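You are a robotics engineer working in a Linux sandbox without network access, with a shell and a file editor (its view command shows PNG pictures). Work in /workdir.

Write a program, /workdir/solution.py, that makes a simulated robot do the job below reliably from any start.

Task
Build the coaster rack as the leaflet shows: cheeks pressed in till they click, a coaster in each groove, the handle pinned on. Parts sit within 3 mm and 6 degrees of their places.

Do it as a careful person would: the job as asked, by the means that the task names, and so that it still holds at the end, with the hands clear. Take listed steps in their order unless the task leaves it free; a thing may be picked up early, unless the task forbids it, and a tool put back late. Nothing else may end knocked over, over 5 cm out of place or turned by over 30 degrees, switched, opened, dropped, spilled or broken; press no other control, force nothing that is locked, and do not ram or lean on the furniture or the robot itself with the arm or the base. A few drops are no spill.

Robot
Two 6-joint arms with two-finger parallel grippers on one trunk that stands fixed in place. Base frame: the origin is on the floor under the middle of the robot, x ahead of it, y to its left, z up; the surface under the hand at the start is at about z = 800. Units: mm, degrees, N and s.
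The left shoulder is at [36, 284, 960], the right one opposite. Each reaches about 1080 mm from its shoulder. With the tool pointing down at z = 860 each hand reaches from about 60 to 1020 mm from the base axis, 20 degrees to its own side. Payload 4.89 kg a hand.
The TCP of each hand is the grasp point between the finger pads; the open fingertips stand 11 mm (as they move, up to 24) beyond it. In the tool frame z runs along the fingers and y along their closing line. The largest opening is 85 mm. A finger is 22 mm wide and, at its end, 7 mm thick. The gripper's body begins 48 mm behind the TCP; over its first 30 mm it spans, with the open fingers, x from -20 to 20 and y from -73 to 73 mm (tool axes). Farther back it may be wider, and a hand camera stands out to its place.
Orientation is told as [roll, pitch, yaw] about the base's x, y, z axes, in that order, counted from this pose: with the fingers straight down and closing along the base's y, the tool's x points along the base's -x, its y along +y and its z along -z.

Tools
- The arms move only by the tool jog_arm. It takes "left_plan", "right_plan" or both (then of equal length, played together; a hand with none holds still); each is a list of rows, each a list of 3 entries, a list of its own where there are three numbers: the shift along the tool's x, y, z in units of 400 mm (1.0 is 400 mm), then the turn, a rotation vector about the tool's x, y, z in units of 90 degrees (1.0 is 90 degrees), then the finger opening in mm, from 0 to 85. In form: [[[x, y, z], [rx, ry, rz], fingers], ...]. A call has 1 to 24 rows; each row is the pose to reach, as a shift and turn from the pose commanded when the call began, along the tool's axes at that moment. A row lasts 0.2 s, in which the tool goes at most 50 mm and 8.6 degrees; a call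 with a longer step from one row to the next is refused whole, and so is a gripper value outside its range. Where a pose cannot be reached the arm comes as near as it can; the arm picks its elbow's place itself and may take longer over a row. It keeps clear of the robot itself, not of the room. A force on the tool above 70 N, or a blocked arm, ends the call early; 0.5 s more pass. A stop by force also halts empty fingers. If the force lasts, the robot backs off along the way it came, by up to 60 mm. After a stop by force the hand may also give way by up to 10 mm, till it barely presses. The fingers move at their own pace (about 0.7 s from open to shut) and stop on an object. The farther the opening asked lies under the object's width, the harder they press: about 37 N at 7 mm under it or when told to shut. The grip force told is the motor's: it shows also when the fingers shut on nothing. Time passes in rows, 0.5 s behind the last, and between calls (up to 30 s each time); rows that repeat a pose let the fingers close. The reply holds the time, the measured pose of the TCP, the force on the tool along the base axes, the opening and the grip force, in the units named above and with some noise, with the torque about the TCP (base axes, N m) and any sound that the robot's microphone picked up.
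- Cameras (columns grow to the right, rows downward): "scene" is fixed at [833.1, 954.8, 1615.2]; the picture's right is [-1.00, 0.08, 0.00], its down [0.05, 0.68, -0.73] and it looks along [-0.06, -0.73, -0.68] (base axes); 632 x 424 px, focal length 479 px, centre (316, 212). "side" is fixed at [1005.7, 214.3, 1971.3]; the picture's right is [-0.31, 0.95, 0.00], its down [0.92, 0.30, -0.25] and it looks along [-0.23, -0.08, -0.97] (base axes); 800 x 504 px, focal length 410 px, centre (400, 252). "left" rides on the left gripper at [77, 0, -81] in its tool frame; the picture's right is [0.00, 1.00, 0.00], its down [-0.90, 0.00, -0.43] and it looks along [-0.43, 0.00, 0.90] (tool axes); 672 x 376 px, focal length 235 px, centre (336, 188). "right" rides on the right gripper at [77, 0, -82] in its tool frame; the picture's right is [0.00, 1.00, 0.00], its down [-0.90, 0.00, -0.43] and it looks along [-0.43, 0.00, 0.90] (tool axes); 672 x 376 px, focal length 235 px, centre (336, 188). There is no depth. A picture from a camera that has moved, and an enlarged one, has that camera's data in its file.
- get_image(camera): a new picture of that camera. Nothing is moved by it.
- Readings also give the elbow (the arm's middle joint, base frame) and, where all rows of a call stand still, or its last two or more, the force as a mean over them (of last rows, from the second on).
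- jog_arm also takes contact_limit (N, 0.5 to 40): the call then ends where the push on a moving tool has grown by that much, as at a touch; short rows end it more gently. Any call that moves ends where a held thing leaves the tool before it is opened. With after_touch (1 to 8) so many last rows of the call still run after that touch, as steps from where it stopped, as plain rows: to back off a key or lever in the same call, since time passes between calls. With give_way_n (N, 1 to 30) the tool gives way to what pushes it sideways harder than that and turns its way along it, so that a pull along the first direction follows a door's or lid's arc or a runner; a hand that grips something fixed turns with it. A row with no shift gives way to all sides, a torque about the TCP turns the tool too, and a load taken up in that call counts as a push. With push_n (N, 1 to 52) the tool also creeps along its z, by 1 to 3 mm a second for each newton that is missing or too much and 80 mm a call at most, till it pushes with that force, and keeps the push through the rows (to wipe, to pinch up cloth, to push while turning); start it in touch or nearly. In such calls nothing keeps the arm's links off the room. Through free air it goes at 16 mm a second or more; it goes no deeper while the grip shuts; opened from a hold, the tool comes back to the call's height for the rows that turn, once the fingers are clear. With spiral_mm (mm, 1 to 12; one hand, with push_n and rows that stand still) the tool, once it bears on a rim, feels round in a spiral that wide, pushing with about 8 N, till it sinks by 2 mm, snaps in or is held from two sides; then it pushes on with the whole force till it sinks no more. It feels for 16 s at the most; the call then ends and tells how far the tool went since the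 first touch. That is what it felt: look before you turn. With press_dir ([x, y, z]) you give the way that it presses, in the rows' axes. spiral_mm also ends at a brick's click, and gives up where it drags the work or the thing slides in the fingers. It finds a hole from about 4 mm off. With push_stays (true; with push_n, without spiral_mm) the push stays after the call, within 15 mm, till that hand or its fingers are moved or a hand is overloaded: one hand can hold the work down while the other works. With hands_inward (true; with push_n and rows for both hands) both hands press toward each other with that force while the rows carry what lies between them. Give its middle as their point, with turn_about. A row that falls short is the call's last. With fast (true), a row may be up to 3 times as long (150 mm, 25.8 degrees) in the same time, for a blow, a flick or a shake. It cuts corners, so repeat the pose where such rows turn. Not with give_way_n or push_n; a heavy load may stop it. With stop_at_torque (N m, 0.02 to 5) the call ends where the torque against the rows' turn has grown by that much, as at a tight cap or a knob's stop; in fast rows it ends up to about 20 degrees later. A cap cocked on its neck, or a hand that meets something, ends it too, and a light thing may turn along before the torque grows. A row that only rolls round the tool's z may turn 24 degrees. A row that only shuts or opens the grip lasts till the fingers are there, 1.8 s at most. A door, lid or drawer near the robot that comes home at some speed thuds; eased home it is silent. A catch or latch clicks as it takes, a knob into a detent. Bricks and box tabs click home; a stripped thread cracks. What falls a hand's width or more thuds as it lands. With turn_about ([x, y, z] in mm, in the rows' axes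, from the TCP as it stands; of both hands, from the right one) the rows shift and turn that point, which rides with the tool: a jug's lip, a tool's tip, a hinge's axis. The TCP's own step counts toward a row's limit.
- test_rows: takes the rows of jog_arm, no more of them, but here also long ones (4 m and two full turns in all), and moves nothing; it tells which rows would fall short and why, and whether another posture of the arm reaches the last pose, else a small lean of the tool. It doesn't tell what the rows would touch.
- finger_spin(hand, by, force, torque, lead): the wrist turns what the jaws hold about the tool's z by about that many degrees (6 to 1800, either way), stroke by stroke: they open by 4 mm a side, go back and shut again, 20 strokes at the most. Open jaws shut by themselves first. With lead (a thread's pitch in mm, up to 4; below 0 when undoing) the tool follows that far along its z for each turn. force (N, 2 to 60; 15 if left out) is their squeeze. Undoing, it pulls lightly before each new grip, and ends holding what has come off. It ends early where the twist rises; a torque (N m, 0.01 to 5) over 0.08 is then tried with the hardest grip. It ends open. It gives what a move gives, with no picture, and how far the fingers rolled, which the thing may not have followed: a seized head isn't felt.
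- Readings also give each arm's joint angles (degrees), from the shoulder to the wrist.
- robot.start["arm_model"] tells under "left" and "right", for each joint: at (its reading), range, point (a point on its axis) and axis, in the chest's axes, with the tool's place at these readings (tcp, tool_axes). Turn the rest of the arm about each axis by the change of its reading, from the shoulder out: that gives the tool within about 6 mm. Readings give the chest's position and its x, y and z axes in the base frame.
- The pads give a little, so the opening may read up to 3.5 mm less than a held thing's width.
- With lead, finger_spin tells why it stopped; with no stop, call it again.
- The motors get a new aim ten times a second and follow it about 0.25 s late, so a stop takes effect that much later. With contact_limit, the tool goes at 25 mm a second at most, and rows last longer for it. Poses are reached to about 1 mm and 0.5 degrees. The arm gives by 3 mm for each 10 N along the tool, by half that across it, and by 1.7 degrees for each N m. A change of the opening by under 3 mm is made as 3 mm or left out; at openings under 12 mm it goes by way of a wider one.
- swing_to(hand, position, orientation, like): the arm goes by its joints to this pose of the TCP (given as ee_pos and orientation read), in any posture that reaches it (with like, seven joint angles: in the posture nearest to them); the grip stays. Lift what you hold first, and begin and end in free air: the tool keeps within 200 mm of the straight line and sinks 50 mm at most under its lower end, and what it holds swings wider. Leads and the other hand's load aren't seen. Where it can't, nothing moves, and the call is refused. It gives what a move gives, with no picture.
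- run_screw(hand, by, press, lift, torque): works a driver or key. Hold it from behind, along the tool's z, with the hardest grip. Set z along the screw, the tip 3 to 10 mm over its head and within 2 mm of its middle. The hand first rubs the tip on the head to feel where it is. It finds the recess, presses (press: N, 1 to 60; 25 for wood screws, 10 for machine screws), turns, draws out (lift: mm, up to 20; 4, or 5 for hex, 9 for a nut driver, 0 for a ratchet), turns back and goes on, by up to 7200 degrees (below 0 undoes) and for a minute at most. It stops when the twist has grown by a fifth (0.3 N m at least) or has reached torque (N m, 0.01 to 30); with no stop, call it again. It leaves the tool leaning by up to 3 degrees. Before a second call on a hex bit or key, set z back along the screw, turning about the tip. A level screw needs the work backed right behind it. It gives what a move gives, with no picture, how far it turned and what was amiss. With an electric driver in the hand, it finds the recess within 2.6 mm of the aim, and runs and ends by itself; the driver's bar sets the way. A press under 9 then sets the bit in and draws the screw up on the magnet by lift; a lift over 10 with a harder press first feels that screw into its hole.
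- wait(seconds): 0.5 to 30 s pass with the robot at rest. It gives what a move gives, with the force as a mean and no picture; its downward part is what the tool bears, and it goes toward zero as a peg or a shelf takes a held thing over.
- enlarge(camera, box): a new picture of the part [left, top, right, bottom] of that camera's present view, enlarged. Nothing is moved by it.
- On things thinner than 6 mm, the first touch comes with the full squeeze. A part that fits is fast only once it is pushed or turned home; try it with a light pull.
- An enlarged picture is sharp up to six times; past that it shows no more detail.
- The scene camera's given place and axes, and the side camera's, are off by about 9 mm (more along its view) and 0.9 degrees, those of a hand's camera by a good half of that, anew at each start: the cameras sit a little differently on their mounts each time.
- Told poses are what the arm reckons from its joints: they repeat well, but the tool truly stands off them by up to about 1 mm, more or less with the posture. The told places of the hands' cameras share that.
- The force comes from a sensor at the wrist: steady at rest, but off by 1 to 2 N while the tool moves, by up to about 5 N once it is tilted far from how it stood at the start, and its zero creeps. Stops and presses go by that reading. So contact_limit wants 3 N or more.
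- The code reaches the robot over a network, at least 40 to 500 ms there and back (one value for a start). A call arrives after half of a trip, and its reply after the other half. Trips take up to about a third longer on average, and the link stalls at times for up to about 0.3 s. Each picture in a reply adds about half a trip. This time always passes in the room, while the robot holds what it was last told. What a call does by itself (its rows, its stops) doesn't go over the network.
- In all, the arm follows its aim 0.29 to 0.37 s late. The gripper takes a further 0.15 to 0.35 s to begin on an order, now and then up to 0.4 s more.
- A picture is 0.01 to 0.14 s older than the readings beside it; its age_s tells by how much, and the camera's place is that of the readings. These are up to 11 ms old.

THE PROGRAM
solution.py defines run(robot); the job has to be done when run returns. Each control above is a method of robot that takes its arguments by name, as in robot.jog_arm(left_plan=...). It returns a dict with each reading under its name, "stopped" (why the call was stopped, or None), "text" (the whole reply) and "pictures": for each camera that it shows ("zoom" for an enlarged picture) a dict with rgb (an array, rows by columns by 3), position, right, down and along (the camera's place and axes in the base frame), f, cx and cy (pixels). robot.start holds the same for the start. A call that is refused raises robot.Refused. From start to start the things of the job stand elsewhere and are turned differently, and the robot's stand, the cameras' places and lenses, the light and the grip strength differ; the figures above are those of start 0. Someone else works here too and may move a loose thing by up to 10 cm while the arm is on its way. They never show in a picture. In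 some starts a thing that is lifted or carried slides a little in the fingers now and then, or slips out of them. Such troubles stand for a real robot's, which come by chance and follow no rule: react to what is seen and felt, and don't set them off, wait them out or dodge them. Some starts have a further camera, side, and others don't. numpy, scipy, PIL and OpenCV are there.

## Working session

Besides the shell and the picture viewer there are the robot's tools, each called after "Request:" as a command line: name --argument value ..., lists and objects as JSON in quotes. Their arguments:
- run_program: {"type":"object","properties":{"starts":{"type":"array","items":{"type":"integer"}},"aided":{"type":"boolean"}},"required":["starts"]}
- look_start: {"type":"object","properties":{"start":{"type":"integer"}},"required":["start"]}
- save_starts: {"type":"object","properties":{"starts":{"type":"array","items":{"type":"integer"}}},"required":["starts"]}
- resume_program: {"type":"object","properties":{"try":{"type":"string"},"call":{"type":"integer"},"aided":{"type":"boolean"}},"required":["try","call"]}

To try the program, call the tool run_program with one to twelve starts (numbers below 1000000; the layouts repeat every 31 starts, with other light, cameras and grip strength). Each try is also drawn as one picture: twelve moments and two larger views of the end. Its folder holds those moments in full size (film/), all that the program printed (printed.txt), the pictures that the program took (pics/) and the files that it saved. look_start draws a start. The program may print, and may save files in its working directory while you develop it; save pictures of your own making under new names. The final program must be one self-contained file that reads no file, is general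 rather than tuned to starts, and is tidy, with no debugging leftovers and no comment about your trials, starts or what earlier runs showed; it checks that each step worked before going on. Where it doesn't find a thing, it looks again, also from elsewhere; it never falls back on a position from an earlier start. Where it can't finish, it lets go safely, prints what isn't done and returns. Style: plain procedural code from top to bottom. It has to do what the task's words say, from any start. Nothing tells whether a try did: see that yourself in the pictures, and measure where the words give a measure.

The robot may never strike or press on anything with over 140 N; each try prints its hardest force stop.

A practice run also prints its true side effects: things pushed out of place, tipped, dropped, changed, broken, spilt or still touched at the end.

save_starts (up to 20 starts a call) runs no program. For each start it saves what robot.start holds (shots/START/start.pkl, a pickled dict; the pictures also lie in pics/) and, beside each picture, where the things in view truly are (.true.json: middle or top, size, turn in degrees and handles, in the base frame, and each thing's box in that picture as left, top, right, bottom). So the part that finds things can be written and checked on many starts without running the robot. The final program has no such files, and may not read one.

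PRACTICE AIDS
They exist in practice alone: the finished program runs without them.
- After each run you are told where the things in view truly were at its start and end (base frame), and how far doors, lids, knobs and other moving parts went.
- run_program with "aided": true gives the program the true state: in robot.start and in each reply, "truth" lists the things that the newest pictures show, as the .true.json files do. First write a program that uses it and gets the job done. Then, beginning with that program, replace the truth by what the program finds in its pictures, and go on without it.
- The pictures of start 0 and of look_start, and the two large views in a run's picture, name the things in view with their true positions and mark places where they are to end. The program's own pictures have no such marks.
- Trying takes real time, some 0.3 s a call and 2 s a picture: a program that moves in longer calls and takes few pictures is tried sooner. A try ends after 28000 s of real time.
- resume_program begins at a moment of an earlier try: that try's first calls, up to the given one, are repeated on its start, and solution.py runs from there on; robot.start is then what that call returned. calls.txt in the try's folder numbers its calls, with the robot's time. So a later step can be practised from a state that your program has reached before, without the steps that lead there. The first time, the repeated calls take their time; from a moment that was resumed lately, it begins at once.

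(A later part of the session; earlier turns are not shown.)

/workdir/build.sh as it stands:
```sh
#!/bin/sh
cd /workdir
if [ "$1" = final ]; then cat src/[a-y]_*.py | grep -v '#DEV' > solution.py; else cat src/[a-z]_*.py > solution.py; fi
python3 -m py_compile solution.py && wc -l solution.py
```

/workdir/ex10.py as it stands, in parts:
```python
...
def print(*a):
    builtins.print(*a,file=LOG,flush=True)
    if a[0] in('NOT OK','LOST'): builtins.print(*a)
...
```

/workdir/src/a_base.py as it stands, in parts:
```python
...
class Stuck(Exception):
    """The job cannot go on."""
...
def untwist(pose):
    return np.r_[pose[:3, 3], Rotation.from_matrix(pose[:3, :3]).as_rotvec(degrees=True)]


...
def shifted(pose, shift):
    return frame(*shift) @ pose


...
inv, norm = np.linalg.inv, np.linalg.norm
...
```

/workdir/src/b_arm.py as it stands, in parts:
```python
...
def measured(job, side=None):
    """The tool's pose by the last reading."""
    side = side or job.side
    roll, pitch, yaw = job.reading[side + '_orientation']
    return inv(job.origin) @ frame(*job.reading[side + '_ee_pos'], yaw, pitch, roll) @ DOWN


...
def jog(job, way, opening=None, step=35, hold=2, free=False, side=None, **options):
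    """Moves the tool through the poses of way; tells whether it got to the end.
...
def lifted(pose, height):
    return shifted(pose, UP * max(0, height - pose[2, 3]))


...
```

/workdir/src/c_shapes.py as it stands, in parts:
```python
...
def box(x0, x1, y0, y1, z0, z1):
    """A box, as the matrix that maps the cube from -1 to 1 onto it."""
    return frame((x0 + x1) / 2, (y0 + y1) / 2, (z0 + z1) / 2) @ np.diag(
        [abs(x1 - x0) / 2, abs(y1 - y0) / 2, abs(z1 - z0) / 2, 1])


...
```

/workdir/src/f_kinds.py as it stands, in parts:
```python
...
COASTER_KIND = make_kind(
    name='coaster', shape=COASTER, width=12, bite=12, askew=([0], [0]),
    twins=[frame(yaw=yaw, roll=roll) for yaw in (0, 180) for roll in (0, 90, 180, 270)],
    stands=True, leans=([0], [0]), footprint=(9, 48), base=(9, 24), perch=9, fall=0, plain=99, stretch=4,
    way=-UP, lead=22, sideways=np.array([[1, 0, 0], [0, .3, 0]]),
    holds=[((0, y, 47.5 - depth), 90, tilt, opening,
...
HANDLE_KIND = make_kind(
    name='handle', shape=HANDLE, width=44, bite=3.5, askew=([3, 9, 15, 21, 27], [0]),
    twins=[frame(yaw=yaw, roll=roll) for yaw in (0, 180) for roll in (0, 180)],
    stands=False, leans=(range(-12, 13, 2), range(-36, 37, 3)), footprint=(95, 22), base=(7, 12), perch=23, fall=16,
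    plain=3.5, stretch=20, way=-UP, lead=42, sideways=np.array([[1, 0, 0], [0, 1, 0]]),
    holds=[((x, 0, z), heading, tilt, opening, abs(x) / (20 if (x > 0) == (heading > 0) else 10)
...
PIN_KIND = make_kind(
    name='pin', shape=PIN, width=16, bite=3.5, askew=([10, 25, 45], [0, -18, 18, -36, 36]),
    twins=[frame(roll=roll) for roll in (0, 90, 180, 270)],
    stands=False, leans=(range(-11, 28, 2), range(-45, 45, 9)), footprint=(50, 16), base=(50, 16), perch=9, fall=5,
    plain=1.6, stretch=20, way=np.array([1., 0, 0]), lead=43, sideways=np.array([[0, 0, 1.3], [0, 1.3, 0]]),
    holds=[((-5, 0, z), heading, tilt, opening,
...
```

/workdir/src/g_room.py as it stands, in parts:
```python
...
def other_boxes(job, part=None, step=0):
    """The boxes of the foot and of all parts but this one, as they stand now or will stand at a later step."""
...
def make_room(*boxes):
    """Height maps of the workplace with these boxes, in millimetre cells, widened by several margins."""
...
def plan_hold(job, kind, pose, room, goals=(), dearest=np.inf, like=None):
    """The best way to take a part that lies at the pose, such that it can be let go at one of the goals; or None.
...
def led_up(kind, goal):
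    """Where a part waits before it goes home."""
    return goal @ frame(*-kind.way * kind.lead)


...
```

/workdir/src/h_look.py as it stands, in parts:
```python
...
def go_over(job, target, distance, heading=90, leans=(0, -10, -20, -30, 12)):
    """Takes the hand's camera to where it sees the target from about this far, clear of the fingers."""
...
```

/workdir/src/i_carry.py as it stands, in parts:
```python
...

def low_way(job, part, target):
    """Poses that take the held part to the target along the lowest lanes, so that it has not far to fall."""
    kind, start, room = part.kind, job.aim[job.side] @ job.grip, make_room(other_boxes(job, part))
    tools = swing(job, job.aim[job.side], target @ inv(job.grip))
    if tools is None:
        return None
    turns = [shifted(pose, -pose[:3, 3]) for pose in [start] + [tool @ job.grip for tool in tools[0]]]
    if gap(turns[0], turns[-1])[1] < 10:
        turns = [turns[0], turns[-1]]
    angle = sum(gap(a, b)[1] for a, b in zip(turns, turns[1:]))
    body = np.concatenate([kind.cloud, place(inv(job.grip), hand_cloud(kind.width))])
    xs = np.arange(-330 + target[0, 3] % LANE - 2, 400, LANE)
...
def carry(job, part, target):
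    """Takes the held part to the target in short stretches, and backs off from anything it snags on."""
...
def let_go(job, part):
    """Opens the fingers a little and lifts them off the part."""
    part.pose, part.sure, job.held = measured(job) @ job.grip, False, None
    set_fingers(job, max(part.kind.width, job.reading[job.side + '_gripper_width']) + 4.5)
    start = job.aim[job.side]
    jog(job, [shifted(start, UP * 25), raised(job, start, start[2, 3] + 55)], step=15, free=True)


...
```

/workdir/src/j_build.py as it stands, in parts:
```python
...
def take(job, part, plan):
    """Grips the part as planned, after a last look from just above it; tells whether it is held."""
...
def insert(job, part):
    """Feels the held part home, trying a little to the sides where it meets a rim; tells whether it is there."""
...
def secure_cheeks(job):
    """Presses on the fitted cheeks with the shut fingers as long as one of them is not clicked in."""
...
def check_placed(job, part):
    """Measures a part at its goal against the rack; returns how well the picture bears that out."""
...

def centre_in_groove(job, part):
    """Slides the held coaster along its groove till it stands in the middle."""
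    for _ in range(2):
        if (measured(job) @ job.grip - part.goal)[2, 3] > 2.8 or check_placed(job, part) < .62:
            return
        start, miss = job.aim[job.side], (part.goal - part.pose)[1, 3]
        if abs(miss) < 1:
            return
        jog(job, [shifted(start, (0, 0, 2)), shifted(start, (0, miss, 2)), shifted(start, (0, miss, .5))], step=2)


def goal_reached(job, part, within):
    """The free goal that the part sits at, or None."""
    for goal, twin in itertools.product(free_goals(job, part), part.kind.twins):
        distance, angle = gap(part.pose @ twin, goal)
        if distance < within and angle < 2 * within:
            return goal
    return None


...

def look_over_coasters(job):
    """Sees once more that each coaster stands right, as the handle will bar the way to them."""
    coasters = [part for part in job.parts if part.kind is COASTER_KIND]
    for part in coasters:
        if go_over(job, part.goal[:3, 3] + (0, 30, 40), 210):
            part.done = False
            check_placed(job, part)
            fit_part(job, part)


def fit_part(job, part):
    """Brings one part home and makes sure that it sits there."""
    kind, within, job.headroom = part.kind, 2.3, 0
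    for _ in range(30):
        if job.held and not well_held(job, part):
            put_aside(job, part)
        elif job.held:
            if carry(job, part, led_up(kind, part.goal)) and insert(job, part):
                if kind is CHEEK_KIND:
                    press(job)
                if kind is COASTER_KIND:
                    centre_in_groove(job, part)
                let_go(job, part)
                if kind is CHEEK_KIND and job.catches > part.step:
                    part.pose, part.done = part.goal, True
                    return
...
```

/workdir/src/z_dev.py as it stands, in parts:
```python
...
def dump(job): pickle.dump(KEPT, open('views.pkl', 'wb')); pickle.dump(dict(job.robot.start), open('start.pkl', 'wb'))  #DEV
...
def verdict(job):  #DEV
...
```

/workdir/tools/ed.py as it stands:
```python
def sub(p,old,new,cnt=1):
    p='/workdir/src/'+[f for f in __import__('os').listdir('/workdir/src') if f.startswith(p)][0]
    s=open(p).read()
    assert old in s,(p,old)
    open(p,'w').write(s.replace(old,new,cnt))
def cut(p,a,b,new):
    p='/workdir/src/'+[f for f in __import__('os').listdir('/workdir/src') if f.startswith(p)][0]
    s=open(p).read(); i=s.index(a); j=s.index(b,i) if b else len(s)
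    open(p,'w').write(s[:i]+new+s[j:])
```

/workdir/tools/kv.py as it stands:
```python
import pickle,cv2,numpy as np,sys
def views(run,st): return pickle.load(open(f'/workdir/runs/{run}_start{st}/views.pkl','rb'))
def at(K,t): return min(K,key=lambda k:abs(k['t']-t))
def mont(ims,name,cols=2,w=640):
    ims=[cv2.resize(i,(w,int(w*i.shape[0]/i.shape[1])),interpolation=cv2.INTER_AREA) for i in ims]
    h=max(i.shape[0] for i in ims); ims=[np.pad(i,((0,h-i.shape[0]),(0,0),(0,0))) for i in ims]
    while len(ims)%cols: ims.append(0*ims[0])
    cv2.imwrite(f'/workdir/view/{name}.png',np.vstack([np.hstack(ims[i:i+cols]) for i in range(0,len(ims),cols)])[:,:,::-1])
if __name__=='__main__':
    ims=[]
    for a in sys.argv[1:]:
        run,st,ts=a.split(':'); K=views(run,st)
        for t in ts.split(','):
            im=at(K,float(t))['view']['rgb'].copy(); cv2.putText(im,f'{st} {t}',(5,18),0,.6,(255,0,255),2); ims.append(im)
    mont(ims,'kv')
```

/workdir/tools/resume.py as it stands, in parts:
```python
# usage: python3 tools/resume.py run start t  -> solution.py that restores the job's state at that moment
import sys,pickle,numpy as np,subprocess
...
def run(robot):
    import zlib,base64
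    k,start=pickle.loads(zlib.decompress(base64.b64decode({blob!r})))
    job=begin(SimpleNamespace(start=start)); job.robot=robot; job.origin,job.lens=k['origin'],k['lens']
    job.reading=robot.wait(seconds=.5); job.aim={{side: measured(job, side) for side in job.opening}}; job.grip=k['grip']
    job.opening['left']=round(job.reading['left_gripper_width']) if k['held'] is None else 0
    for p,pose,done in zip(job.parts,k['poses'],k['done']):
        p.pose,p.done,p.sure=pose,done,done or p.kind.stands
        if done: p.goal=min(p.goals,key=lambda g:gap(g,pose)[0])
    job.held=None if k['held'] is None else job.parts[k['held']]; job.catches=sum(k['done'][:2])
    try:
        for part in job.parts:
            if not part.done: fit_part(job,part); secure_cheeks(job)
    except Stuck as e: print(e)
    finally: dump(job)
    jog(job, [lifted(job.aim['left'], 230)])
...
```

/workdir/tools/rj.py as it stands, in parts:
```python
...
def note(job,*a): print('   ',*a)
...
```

```bash
cd /workdir && cp -r src src_v5 && cat tools/ed.py tools/rj.py && python3 - <<'E'
import sys; sys.path.insert(0,'tools')
from ed import *
sub('i_','''    kind, start, room = part.kind, job.aim[job.side] @ job.grip, make_room(other_boxes(job, part))
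    tools = swing''','''    kind, start, room = part.kind, job.aim[job.side] @ job.grip, make_room(other_boxes(job, part), berths(job))
    tools = swing''')
sub('i_','''def low_way(job, part, target):''','''def berths(job):
    """Boxes that keep the hand well off the fitted parts: a mere brush slides a coaster along its groove."""
    wide = {'cheek': box(-6, 6, -34, 34, -61, 39), 'coaster': box(-6, 6, -58, 58, -47.5, 47.5),
            'handle': box(-95, 95, -28, 28, -6, 6)}
    return np.reshape([part.goal @ wide[part.kind.name] for part in job.parts if part.done and part.kind.name in wide],
                      (-1, 4, 4))


def low_way(job, part, target):''')
cut('j_','def centre_in_groove','def goal_reached','''def slide_along(job, shift):
    """Lifts the held coaster a little and shifts it along its groove."""
    start = job.aim[job.side]
    jog(job, [shifted(start, (0, 0, 2)), shifted(start, (0, shift, 2)), shifted(start, (0, shift, .5))], step=2)


def centre_held(job, part):
    """Slides the held coaster along its groove till it stands about in the middle."""
    for _ in range(2):
        if (measured(job) @ job.grip - part.goal)[2, 3] > 2.8 or check_placed(job, part) < .62:
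            return
        miss = (part.goal - part.pose)[1, 3]
        if abs(miss) < 1:
            return
        slide_along(job, miss)


def centre_standing(job, part):
    """Measures a fitted coaster from above, and takes it again to slide it to the middle if it stands off that."""
    for within in (1.6, 1.9, 2.2, 2.5, np.inf):
        if not go_over(job, part.goal[:3, 3] + (0, 30, 40), 210) or check_placed(job, part) < .68:
            return
        across, along, up = (part.goal - part.pose)[:3, 3]
        if abs(along) < within or np.hypot(across, up) > 3:
            return
        plan = plan_hold(job, part.kind, part.pose, make_room(other_boxes(job, part)), [part.goal])
        note(job, 'slide', along, plan and (plan.cost, untwist(inv(plan.grip)), plan.opening))  #DEV
        if plan and take(job, part, plan):
            slide_along(job, along)
            let_go(job, part)


''')
cut('j_','def look_over_coasters','def fit_part','''def entered(job, part):
    """Whether the held part is already on the last stretch of its way home."""
    miss = (inv(part.goal) @ measured(job) @ job.grip)[:3, 3]
    return norm(miss) < part.kind.lead - 8 and norm(np.cross(miss, part.kind.way)) < 4


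''')
sub('j_','''            if carry(job, part, led_up(kind, part.goal)) and insert(job, part):''','''            if (entered(job, part) or carry(job, part, led_up(kind, part.goal))) and insert(job, part):''')
sub('j_','''                    centre_in_groove(job, part)''','''                    centre_held(job, part)''')
E
grep -n "def cut" -A8 tools/ed.py; grep -n "def goal_reached\|def fit_part\|def entered" src/j_build.py
```

```text
def sub(p,old,new,cnt=1):
    p='/workdir/src/'+[f for f in __import__('os').listdir('/workdir/src') if f.startswith(p)][0]
    s=open(p).read()
    assert old in s,(p,old)
    open(p,'w').write(s.replace(old,new,cnt))
def cut(p,a,b,new):
    p='/workdir/src/'+[f for f in __import__('os').listdir('/workdir/src') if f.startswith(p)][0]
    s=open(p).read(); i=s.index(a); j=s.index(b,i) if b else len(s)
    open(p,'w').write(s[:i]+new+s[j:])
import glob,pickle,sys
sys.path.insert(0,'/workdir/tools')
exec(''.join(open(f).read() for f in sorted(glob.glob('/workdir/src/[a-y]_*.py'))))
from kv import views,at,mont
np.set_printoptions(suppress=True,linewidth=200,precision=1,legacy='1.25')
def note(job,*a): print('   ',*a)
def keep(*a): pass
def told(job,part,pose): return str(untwist(pose))
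def vw(k): return SimpleNamespace(**dict(k['view'],rgb=k['view']['rgb'].astype(np.float32)))
def job_at(run,st,t,K=None):
    K=K or views(run,st); k=at(K,t)
    import os
    f=f'/workdir/runs/{run}_start{st}/start.pkl'
    start=pickle.load(open(f if os.path.exists(f) else f'/workdir/shots/{st%31}/start.pkl','rb'))
    job=begin(SimpleNamespace(start=start)); job.origin,job.lens=k['origin'],k['lens']
    T=job.origin@k['tool']; y,p,r=Rotation.from_matrix((T@inv(DOWN))[:3,:3]).as_euler('ZYX',degrees=True)
    job.reading=dict(start); job.reading.update({'left_joint angles':k['joints'],'left_ee_pos':T[:3,3],'left_orientation':[r,p,y]})
    job.aim['left']=k['tool']; job.grip=k['grip']
    for p,pose,done in zip(job.parts,k['poses'],k['done']):
        p.pose,p.done,p.sure=pose,done,True
        if done: p.goal=min(p.goals,key=lambda g:gap(g,pose)[0])
    job.held=None if k['held'] is None else job.parts[k['held']]
    job.k=k; job.K=K
    return job
def draw(job,view,model,pose,col=(255,0,255),blockers=NOTHING,im=None):
    im=view.rgb.astype(np.uint8).copy() if im is None else im
    pts=edge_points(job,view,model,pose,blockers)[0]
    for u,v in pixels(view,place(inv(eye(job,view))@pose,pts)): cv2.circle(im,(int(round(u*16)),int(round(v*16))),16,col,-1,cv2.LINE_AA,4)
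    return im
6:def cut(p,a,b,new):
7-    p='/workdir/src/'+[f for f in __import__('os').listdir('/workdir/src') if f.startswith(p)][0]
8-    s=open(p).read(); i=s.index(a); j=s.index(b,i) if b else len(s)
9-    open(p,'w').write(s[:i]+new+s[j:])
174:def goal_reached(job, part, within):
262:def entered(job, part):
268:def fit_part(job, part):
```

```bash
cd /workdir && python3 - <<'E'
import sys; sys.path.insert(0,'tools')
from ed import *
cut('j_','def entered','def fit_part','''def look_over(job, kind):
    """Measures the fitted parts of a kind once more from above, and puts right those that are off."""
    barred = kind is COASTER_KIND and any(part.done and part.kind is HANDLE_KIND for part in job.parts)
    for part in [part for part in job.parts if part.kind is kind]:
        part.done = False
        if kind is COASTER_KIND:
            centre_standing(job, part)
        elif go_over(job, part.goal[:3, 3] + (0, 30, 0), 210):
            check_placed(job, part)
        if not barred:
            fit_part(job, part)
        elif part.sure and goal_reached(job, part, 3) is None:
            raise Stuck('a coaster has shifted under the handle')
        part.done = True


def in_hole(job, part):
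    """Whether the held part is a pin that is in its hole already, and so must not be lifted."""
    miss = (inv(part.goal) @ measured(job) @ job.grip)[:3, 3]
    return part.kind is PIN_KIND and abs(miss[0]) < 30 and norm(miss[1:]) < 4


''')
sub('j_','(entered(job, part) or','(in_hole(job, part) or')
sub('j_','''                look_over_coasters(job)
            fit_part(job, part)
            secure_cheeks(job)
''','''                look_over(job, COASTER_KIND)
            fit_part(job, part)
            secure_cheeks(job)
        look_over(job, COASTER_KIND)
        look_over(job, PIN_KIND)
        secure_cheeks(job)
''')
s=open('tools/resume.py').read()
s=s.replace('''            if not part.done: fit_part(job,part); secure_cheeks(job)
''','''            if not part.done: fit_part(job,part); secure_cheeks(job)
        look_over(job, COASTER_KIND); look_over(job, PIN_KIND); secure_cheeks(job)
''').replace('finally: dump(job)','finally: verdict(job); dump(job)')
open('tools/resume.py','w').write(s)
E
./L 039 84 14; python3 - <<'E'
exec(open('/workdir/tools/rj.py').read())
K=views('039',84)
for k in K[-8:]: print(round(k['t'],1),k['held'],k['done'])
E
tail -8 runs/039_start84/calls.txt | cut -c1-150
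```

```text
 665.8 fed pin (0, 0) short -1.0 [1 -0.3 -0.4 0.1 -0.3 -0.3] [1.7, 1.1, -0.7]
 670.0 placed pin [0.3 0.5 -0.2 0 0.2 0.2] 0.85 @[-84.2 -27.5 145.2] y0 t0 TRUE d[0.2 2.1 0.3] y180 t0
 678.1 colours pin [(([263, -8, -18]), 1.0), (([293, -18, 168]), 0.71)]
 678.1 closely pin @[277.8 -16 16.7] y-18 t7 TRUE d[0.2 1.9 -0.2] y161 t7 0.94
 678.1 plan pin (3.0, ([-9.2, 0 , 19.6, 179.3, 0 , 15.7]), 30, 102.5)
 683.2 hover pin [-0.1 0.3 -0.5 -0.1 -0.1 0 ] 0.91 @[277.8 -15.7 16.2] y-18 t7 TRUE d[0.3 1.6 0.3] y161 t7
 690.9 took pin 16.0 27.8 [0.4 -0.6 -0.4 0.1 0.4 -0.1]
 690.9 way pin [[260, -11, 30], [214, -68, 29], [206, -76, 29], [194, -64, 27], [146, -28, 145]]
 714.5 grip pin [0.5 -3 1.6 0.2 0.5 0 ] 0.52 @[126.6 -30.3 143.4] y-180 t0 TRUE d[2.3 1.4 1.1] y0 t0
 714.5 slid? [-1.6 -3.1 -0.1 0.2 -0.3 0.1] 0.77 @[129 -30.3 144.4] y-180 t0 TRUE d[-0.1 1.4 0.2] y0 t0
 726.2 stop stopped in row 19 : the force on the tool changed by as muc [-1.5, -0.7, 0.2]
 726.2 fed pin (0, 0) short -1.1 [1.3 -0.1 -0.8 0.1 0 -0.2] [-1.5, -0.7, 0.2]
 730.4 placed pin [0.3 0.3 0 0 0.1 0 ] 0.87 @[84.2 -28.3 145.4] y-180 t0 TRUE d[-0.6 2.3 0.2] y0 t0
 736.5 VERDICT BAD [0.2, 0.2, 3.6, 1.0, 0.7, 0.6, 0.0, 0.9, 0.5]
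621.2 None [True, True, True, True, True, True, True, False, False]
657.4 7 [True, True, True, True, True, True, True, False, False]
670.0 None [True, True, True, True, True, True, True, False, False]
675.2 None [True, True, True, True, True, True, True, True, False]
678.1 None [True, True, True, True, True, True, True, True, False]
683.2 None [True, True, True, True, True, True, True, True, False]
714.5 8 [True, True, True, True, True, True, True, True, False]
730.4 None [True, True, True, True, True, True, True, True, False]
355 721.4 s jog_arm
356 726.2 s jog_arm
357 728.0 s jog_arm
358 730.4 s jog_arm
359 730.7 s enlarge
360 736.5 s jog_arm
361 736.8 s get_image
362 738.6 s jog_arm
```

```bash
cd /workdir && python3 tools/resume.py 039 84 730.4
```

```text
1647 solution.py
```

Request:
resume_program --try "039_start84" --call 359 --aided true

```text
start 84: the program ran to its end; ended at 787 s after 32 calls; force stops 0; side effects: none; picture: runs/040_start84/film.png
truly, at the start (base frame, mm): oiled coaster middle [911.0, 141.0, 859.0], turned -135.0 degrees; oiled coaster middle [886.0, 115.0, 859.0], turned -135.0 degrees; oiled coaster middle [861.0, 90.0, 859.0], turned -135.0 degrees; oiled coaster middle [835.0, 64.0, 859.0], turned -135.0 degrees; tusk pin middle [659.0, 28.0, 812.0], turned 126.0 degrees; tusk pin middle [513.0, -235.0, 816.0], turned 27.0 degrees; rack handle middle [794.0, -87.0, 822.0], turned 69.0 degrees; rack cheek middle [611.0, -160.0, 884.0], turned -135.0 degrees; rack cheek middle [577.0, -194.0, 884.0], turned -135.0 degrees; clamp pad middle [667.0, -361.0, 830.0], slid to -0.0 (shut 0.0, open 30.0); press platen middle [819.0, -385.0, 946.0], slid to -0.0 (shut 0.0, open 70.0); rack foot middle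 [701.0, -30.0, 819.0], turned -135.0 degrees; black suction head middle [642.0, -564.0, 885.0], turned -135.0 degrees; rack kit board middle [721.0, -49.0, 811.0], turned -135.0 degrees; grooved pine coaster middle [746.0, -484.0, 864.0], turned -135.0 degrees; transfer pusher middle [680.0, -565.0, 873.0], slid to -0.0 (shut 0.0, open 122.0)
truly, at the end (base frame, mm): oiled coaster middle [712.0, -19.0, 864.0], turned -135.0 degrees; oiled coaster middle [691.0, -40.0, 864.0], turned -135.0 degrees; oiled coaster middle [733.0, 3.0, 864.0], turned -135.0 degrees; oiled coaster middle [670.0, -61.0, 864.0], turned -135.0 degrees; tusk pin middle [762.0, 30.0, 945.0], turned 45.0 degrees; tusk pin middle [642.0, -89.0, 945.0], turned -135.0 degrees; rack handle middle [702.0, -29.0, 935.0], turned 45.0 degrees; rack cheek middle [758.0, 27.0, 890.0], turned -135.0 degrees; rack cheek middle [646.0, -85.0, 890.0], turned -135.0 degrees; rack foot middle [702.0, -29.0, 819.0], turned -135.0 degrees; rack kit board middle [721.0, -50.0, 811.0], turned -135.0 degrees; pine blank middle [968.0, -123.0, 834.0], turned -133.0 degrees; pine blank middle [968.0, -123.0, 822.0], turned -133.0 degrees; press platen middle [819.0, -385.0, 946.0], slid to -0.0 (shut 0.0, open 70.0); pine blank middle [968.0, -124.0, 810.0], turned -135.0 degrees; blue parts box middle [1008.0, -81.0, 822.0], turned -135.0 degrees
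truly, parts that move: clamp pad slides from 0 (shut) to 30 (open) mm: -0 at the start, -0 to -0 on the way, -0 at the end; press platen slides from 0 (shut) to 70 (open) mm: -0 at the start, -0 to -0 on the way, -0 at the end; transfer pusher slides from 0 (shut) to 122 (open) mm: -0 at the start, -0 to -0 on the way, -0 at the end; fittings drawer slides from 0 (shut) to 340 (open) mm: 0 at the start, 0 to 0 on the way, 0 at the end; packing drawer slides from 0 (shut) to 340 (open) mm: 0 at the start, 0 to 0 on the way, 0 at the end
```

```bash
cd /workdir && ./L 040 84 40 190; ./build.sh
```

```text
 742.2 colours pin [(([83, 6, -72]), 0.37), (([87, -24, 90]), 0.3)]
 742.2 closely pin @[83.5 -28.3 145.9] y-180 t0 TRUE d[0.1 2.2 -0.4] y0 t0 0.9
 745.5 placed coaster [0 0.2 0 0 0 0.3] 0.87 @[45 -27.8 64.5] y0 t0 TRUE d[-1 1.7 0 ] y0 t0
 748.6 placed coaster [0.1 -3.6 0 0 0 0.3] 0.9 @[-44.9 -31.6 64.5] y0 t0 TRUE d[-0.9 2 0 ] y0 t0
 748.6 slide 3.55 (20.025578664417466, ([0 , -42.8, 37.8, -119.8, 119.8, 14.7]), 16.5)
 752.2 hover coaster [-0.7 0.8 0 0.1 0 -0.3] 0.92 @[-45.6 -30.8 64.5] y0 t0 TRUE d[-0.2 1.2 0 ] y0 t0
 759.8 took coaster 12.0 27.8 [0 0.1 0.3 0.1 0.1 -0.1]
 769.9 placed coaster [0.1 -0.6 0 0 0 -0.1] 0.74 @[-44.9 -28.6 64.5] y0 t0 TRUE d[-0.9 1.9 0 ] y0 t0
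 772.6 placed coaster [0 0.2 0 0 0 0 ] 0.89 @[15 -27.8 64.5] y0 t0 TRUE d[-0.7 1.8 0 ] y0 t0
 775.0 placed coaster [0.1 -0.3 0 0 0 0.1] 0.9 @[-14.9 -28.3 64.5] y0 t0 TRUE d[-0.5 2.3 0 ] y0 t0
 778.0 placed pin [-0.6 0.4 0 0 0.2 0.3] 0.86 @[-85.1 -27.5 145.3] y0 t0 TRUE d[-0.3 2.2 0.2] y180 t0
 781.6 placed pin [0.3 0.3 -0.1 -0.1 0.2 0 ] 0.87 @[84.2 -28.3 145.2] y180 t0 TRUE d[-0.6 2.2 0.3] y0 t0
 784.5 VERDICT ok [0.2, 0.2, 1.0, 1.0, 0.7, 0.6, 0.0, 0.9, 0.5]
1647 solution.py
```

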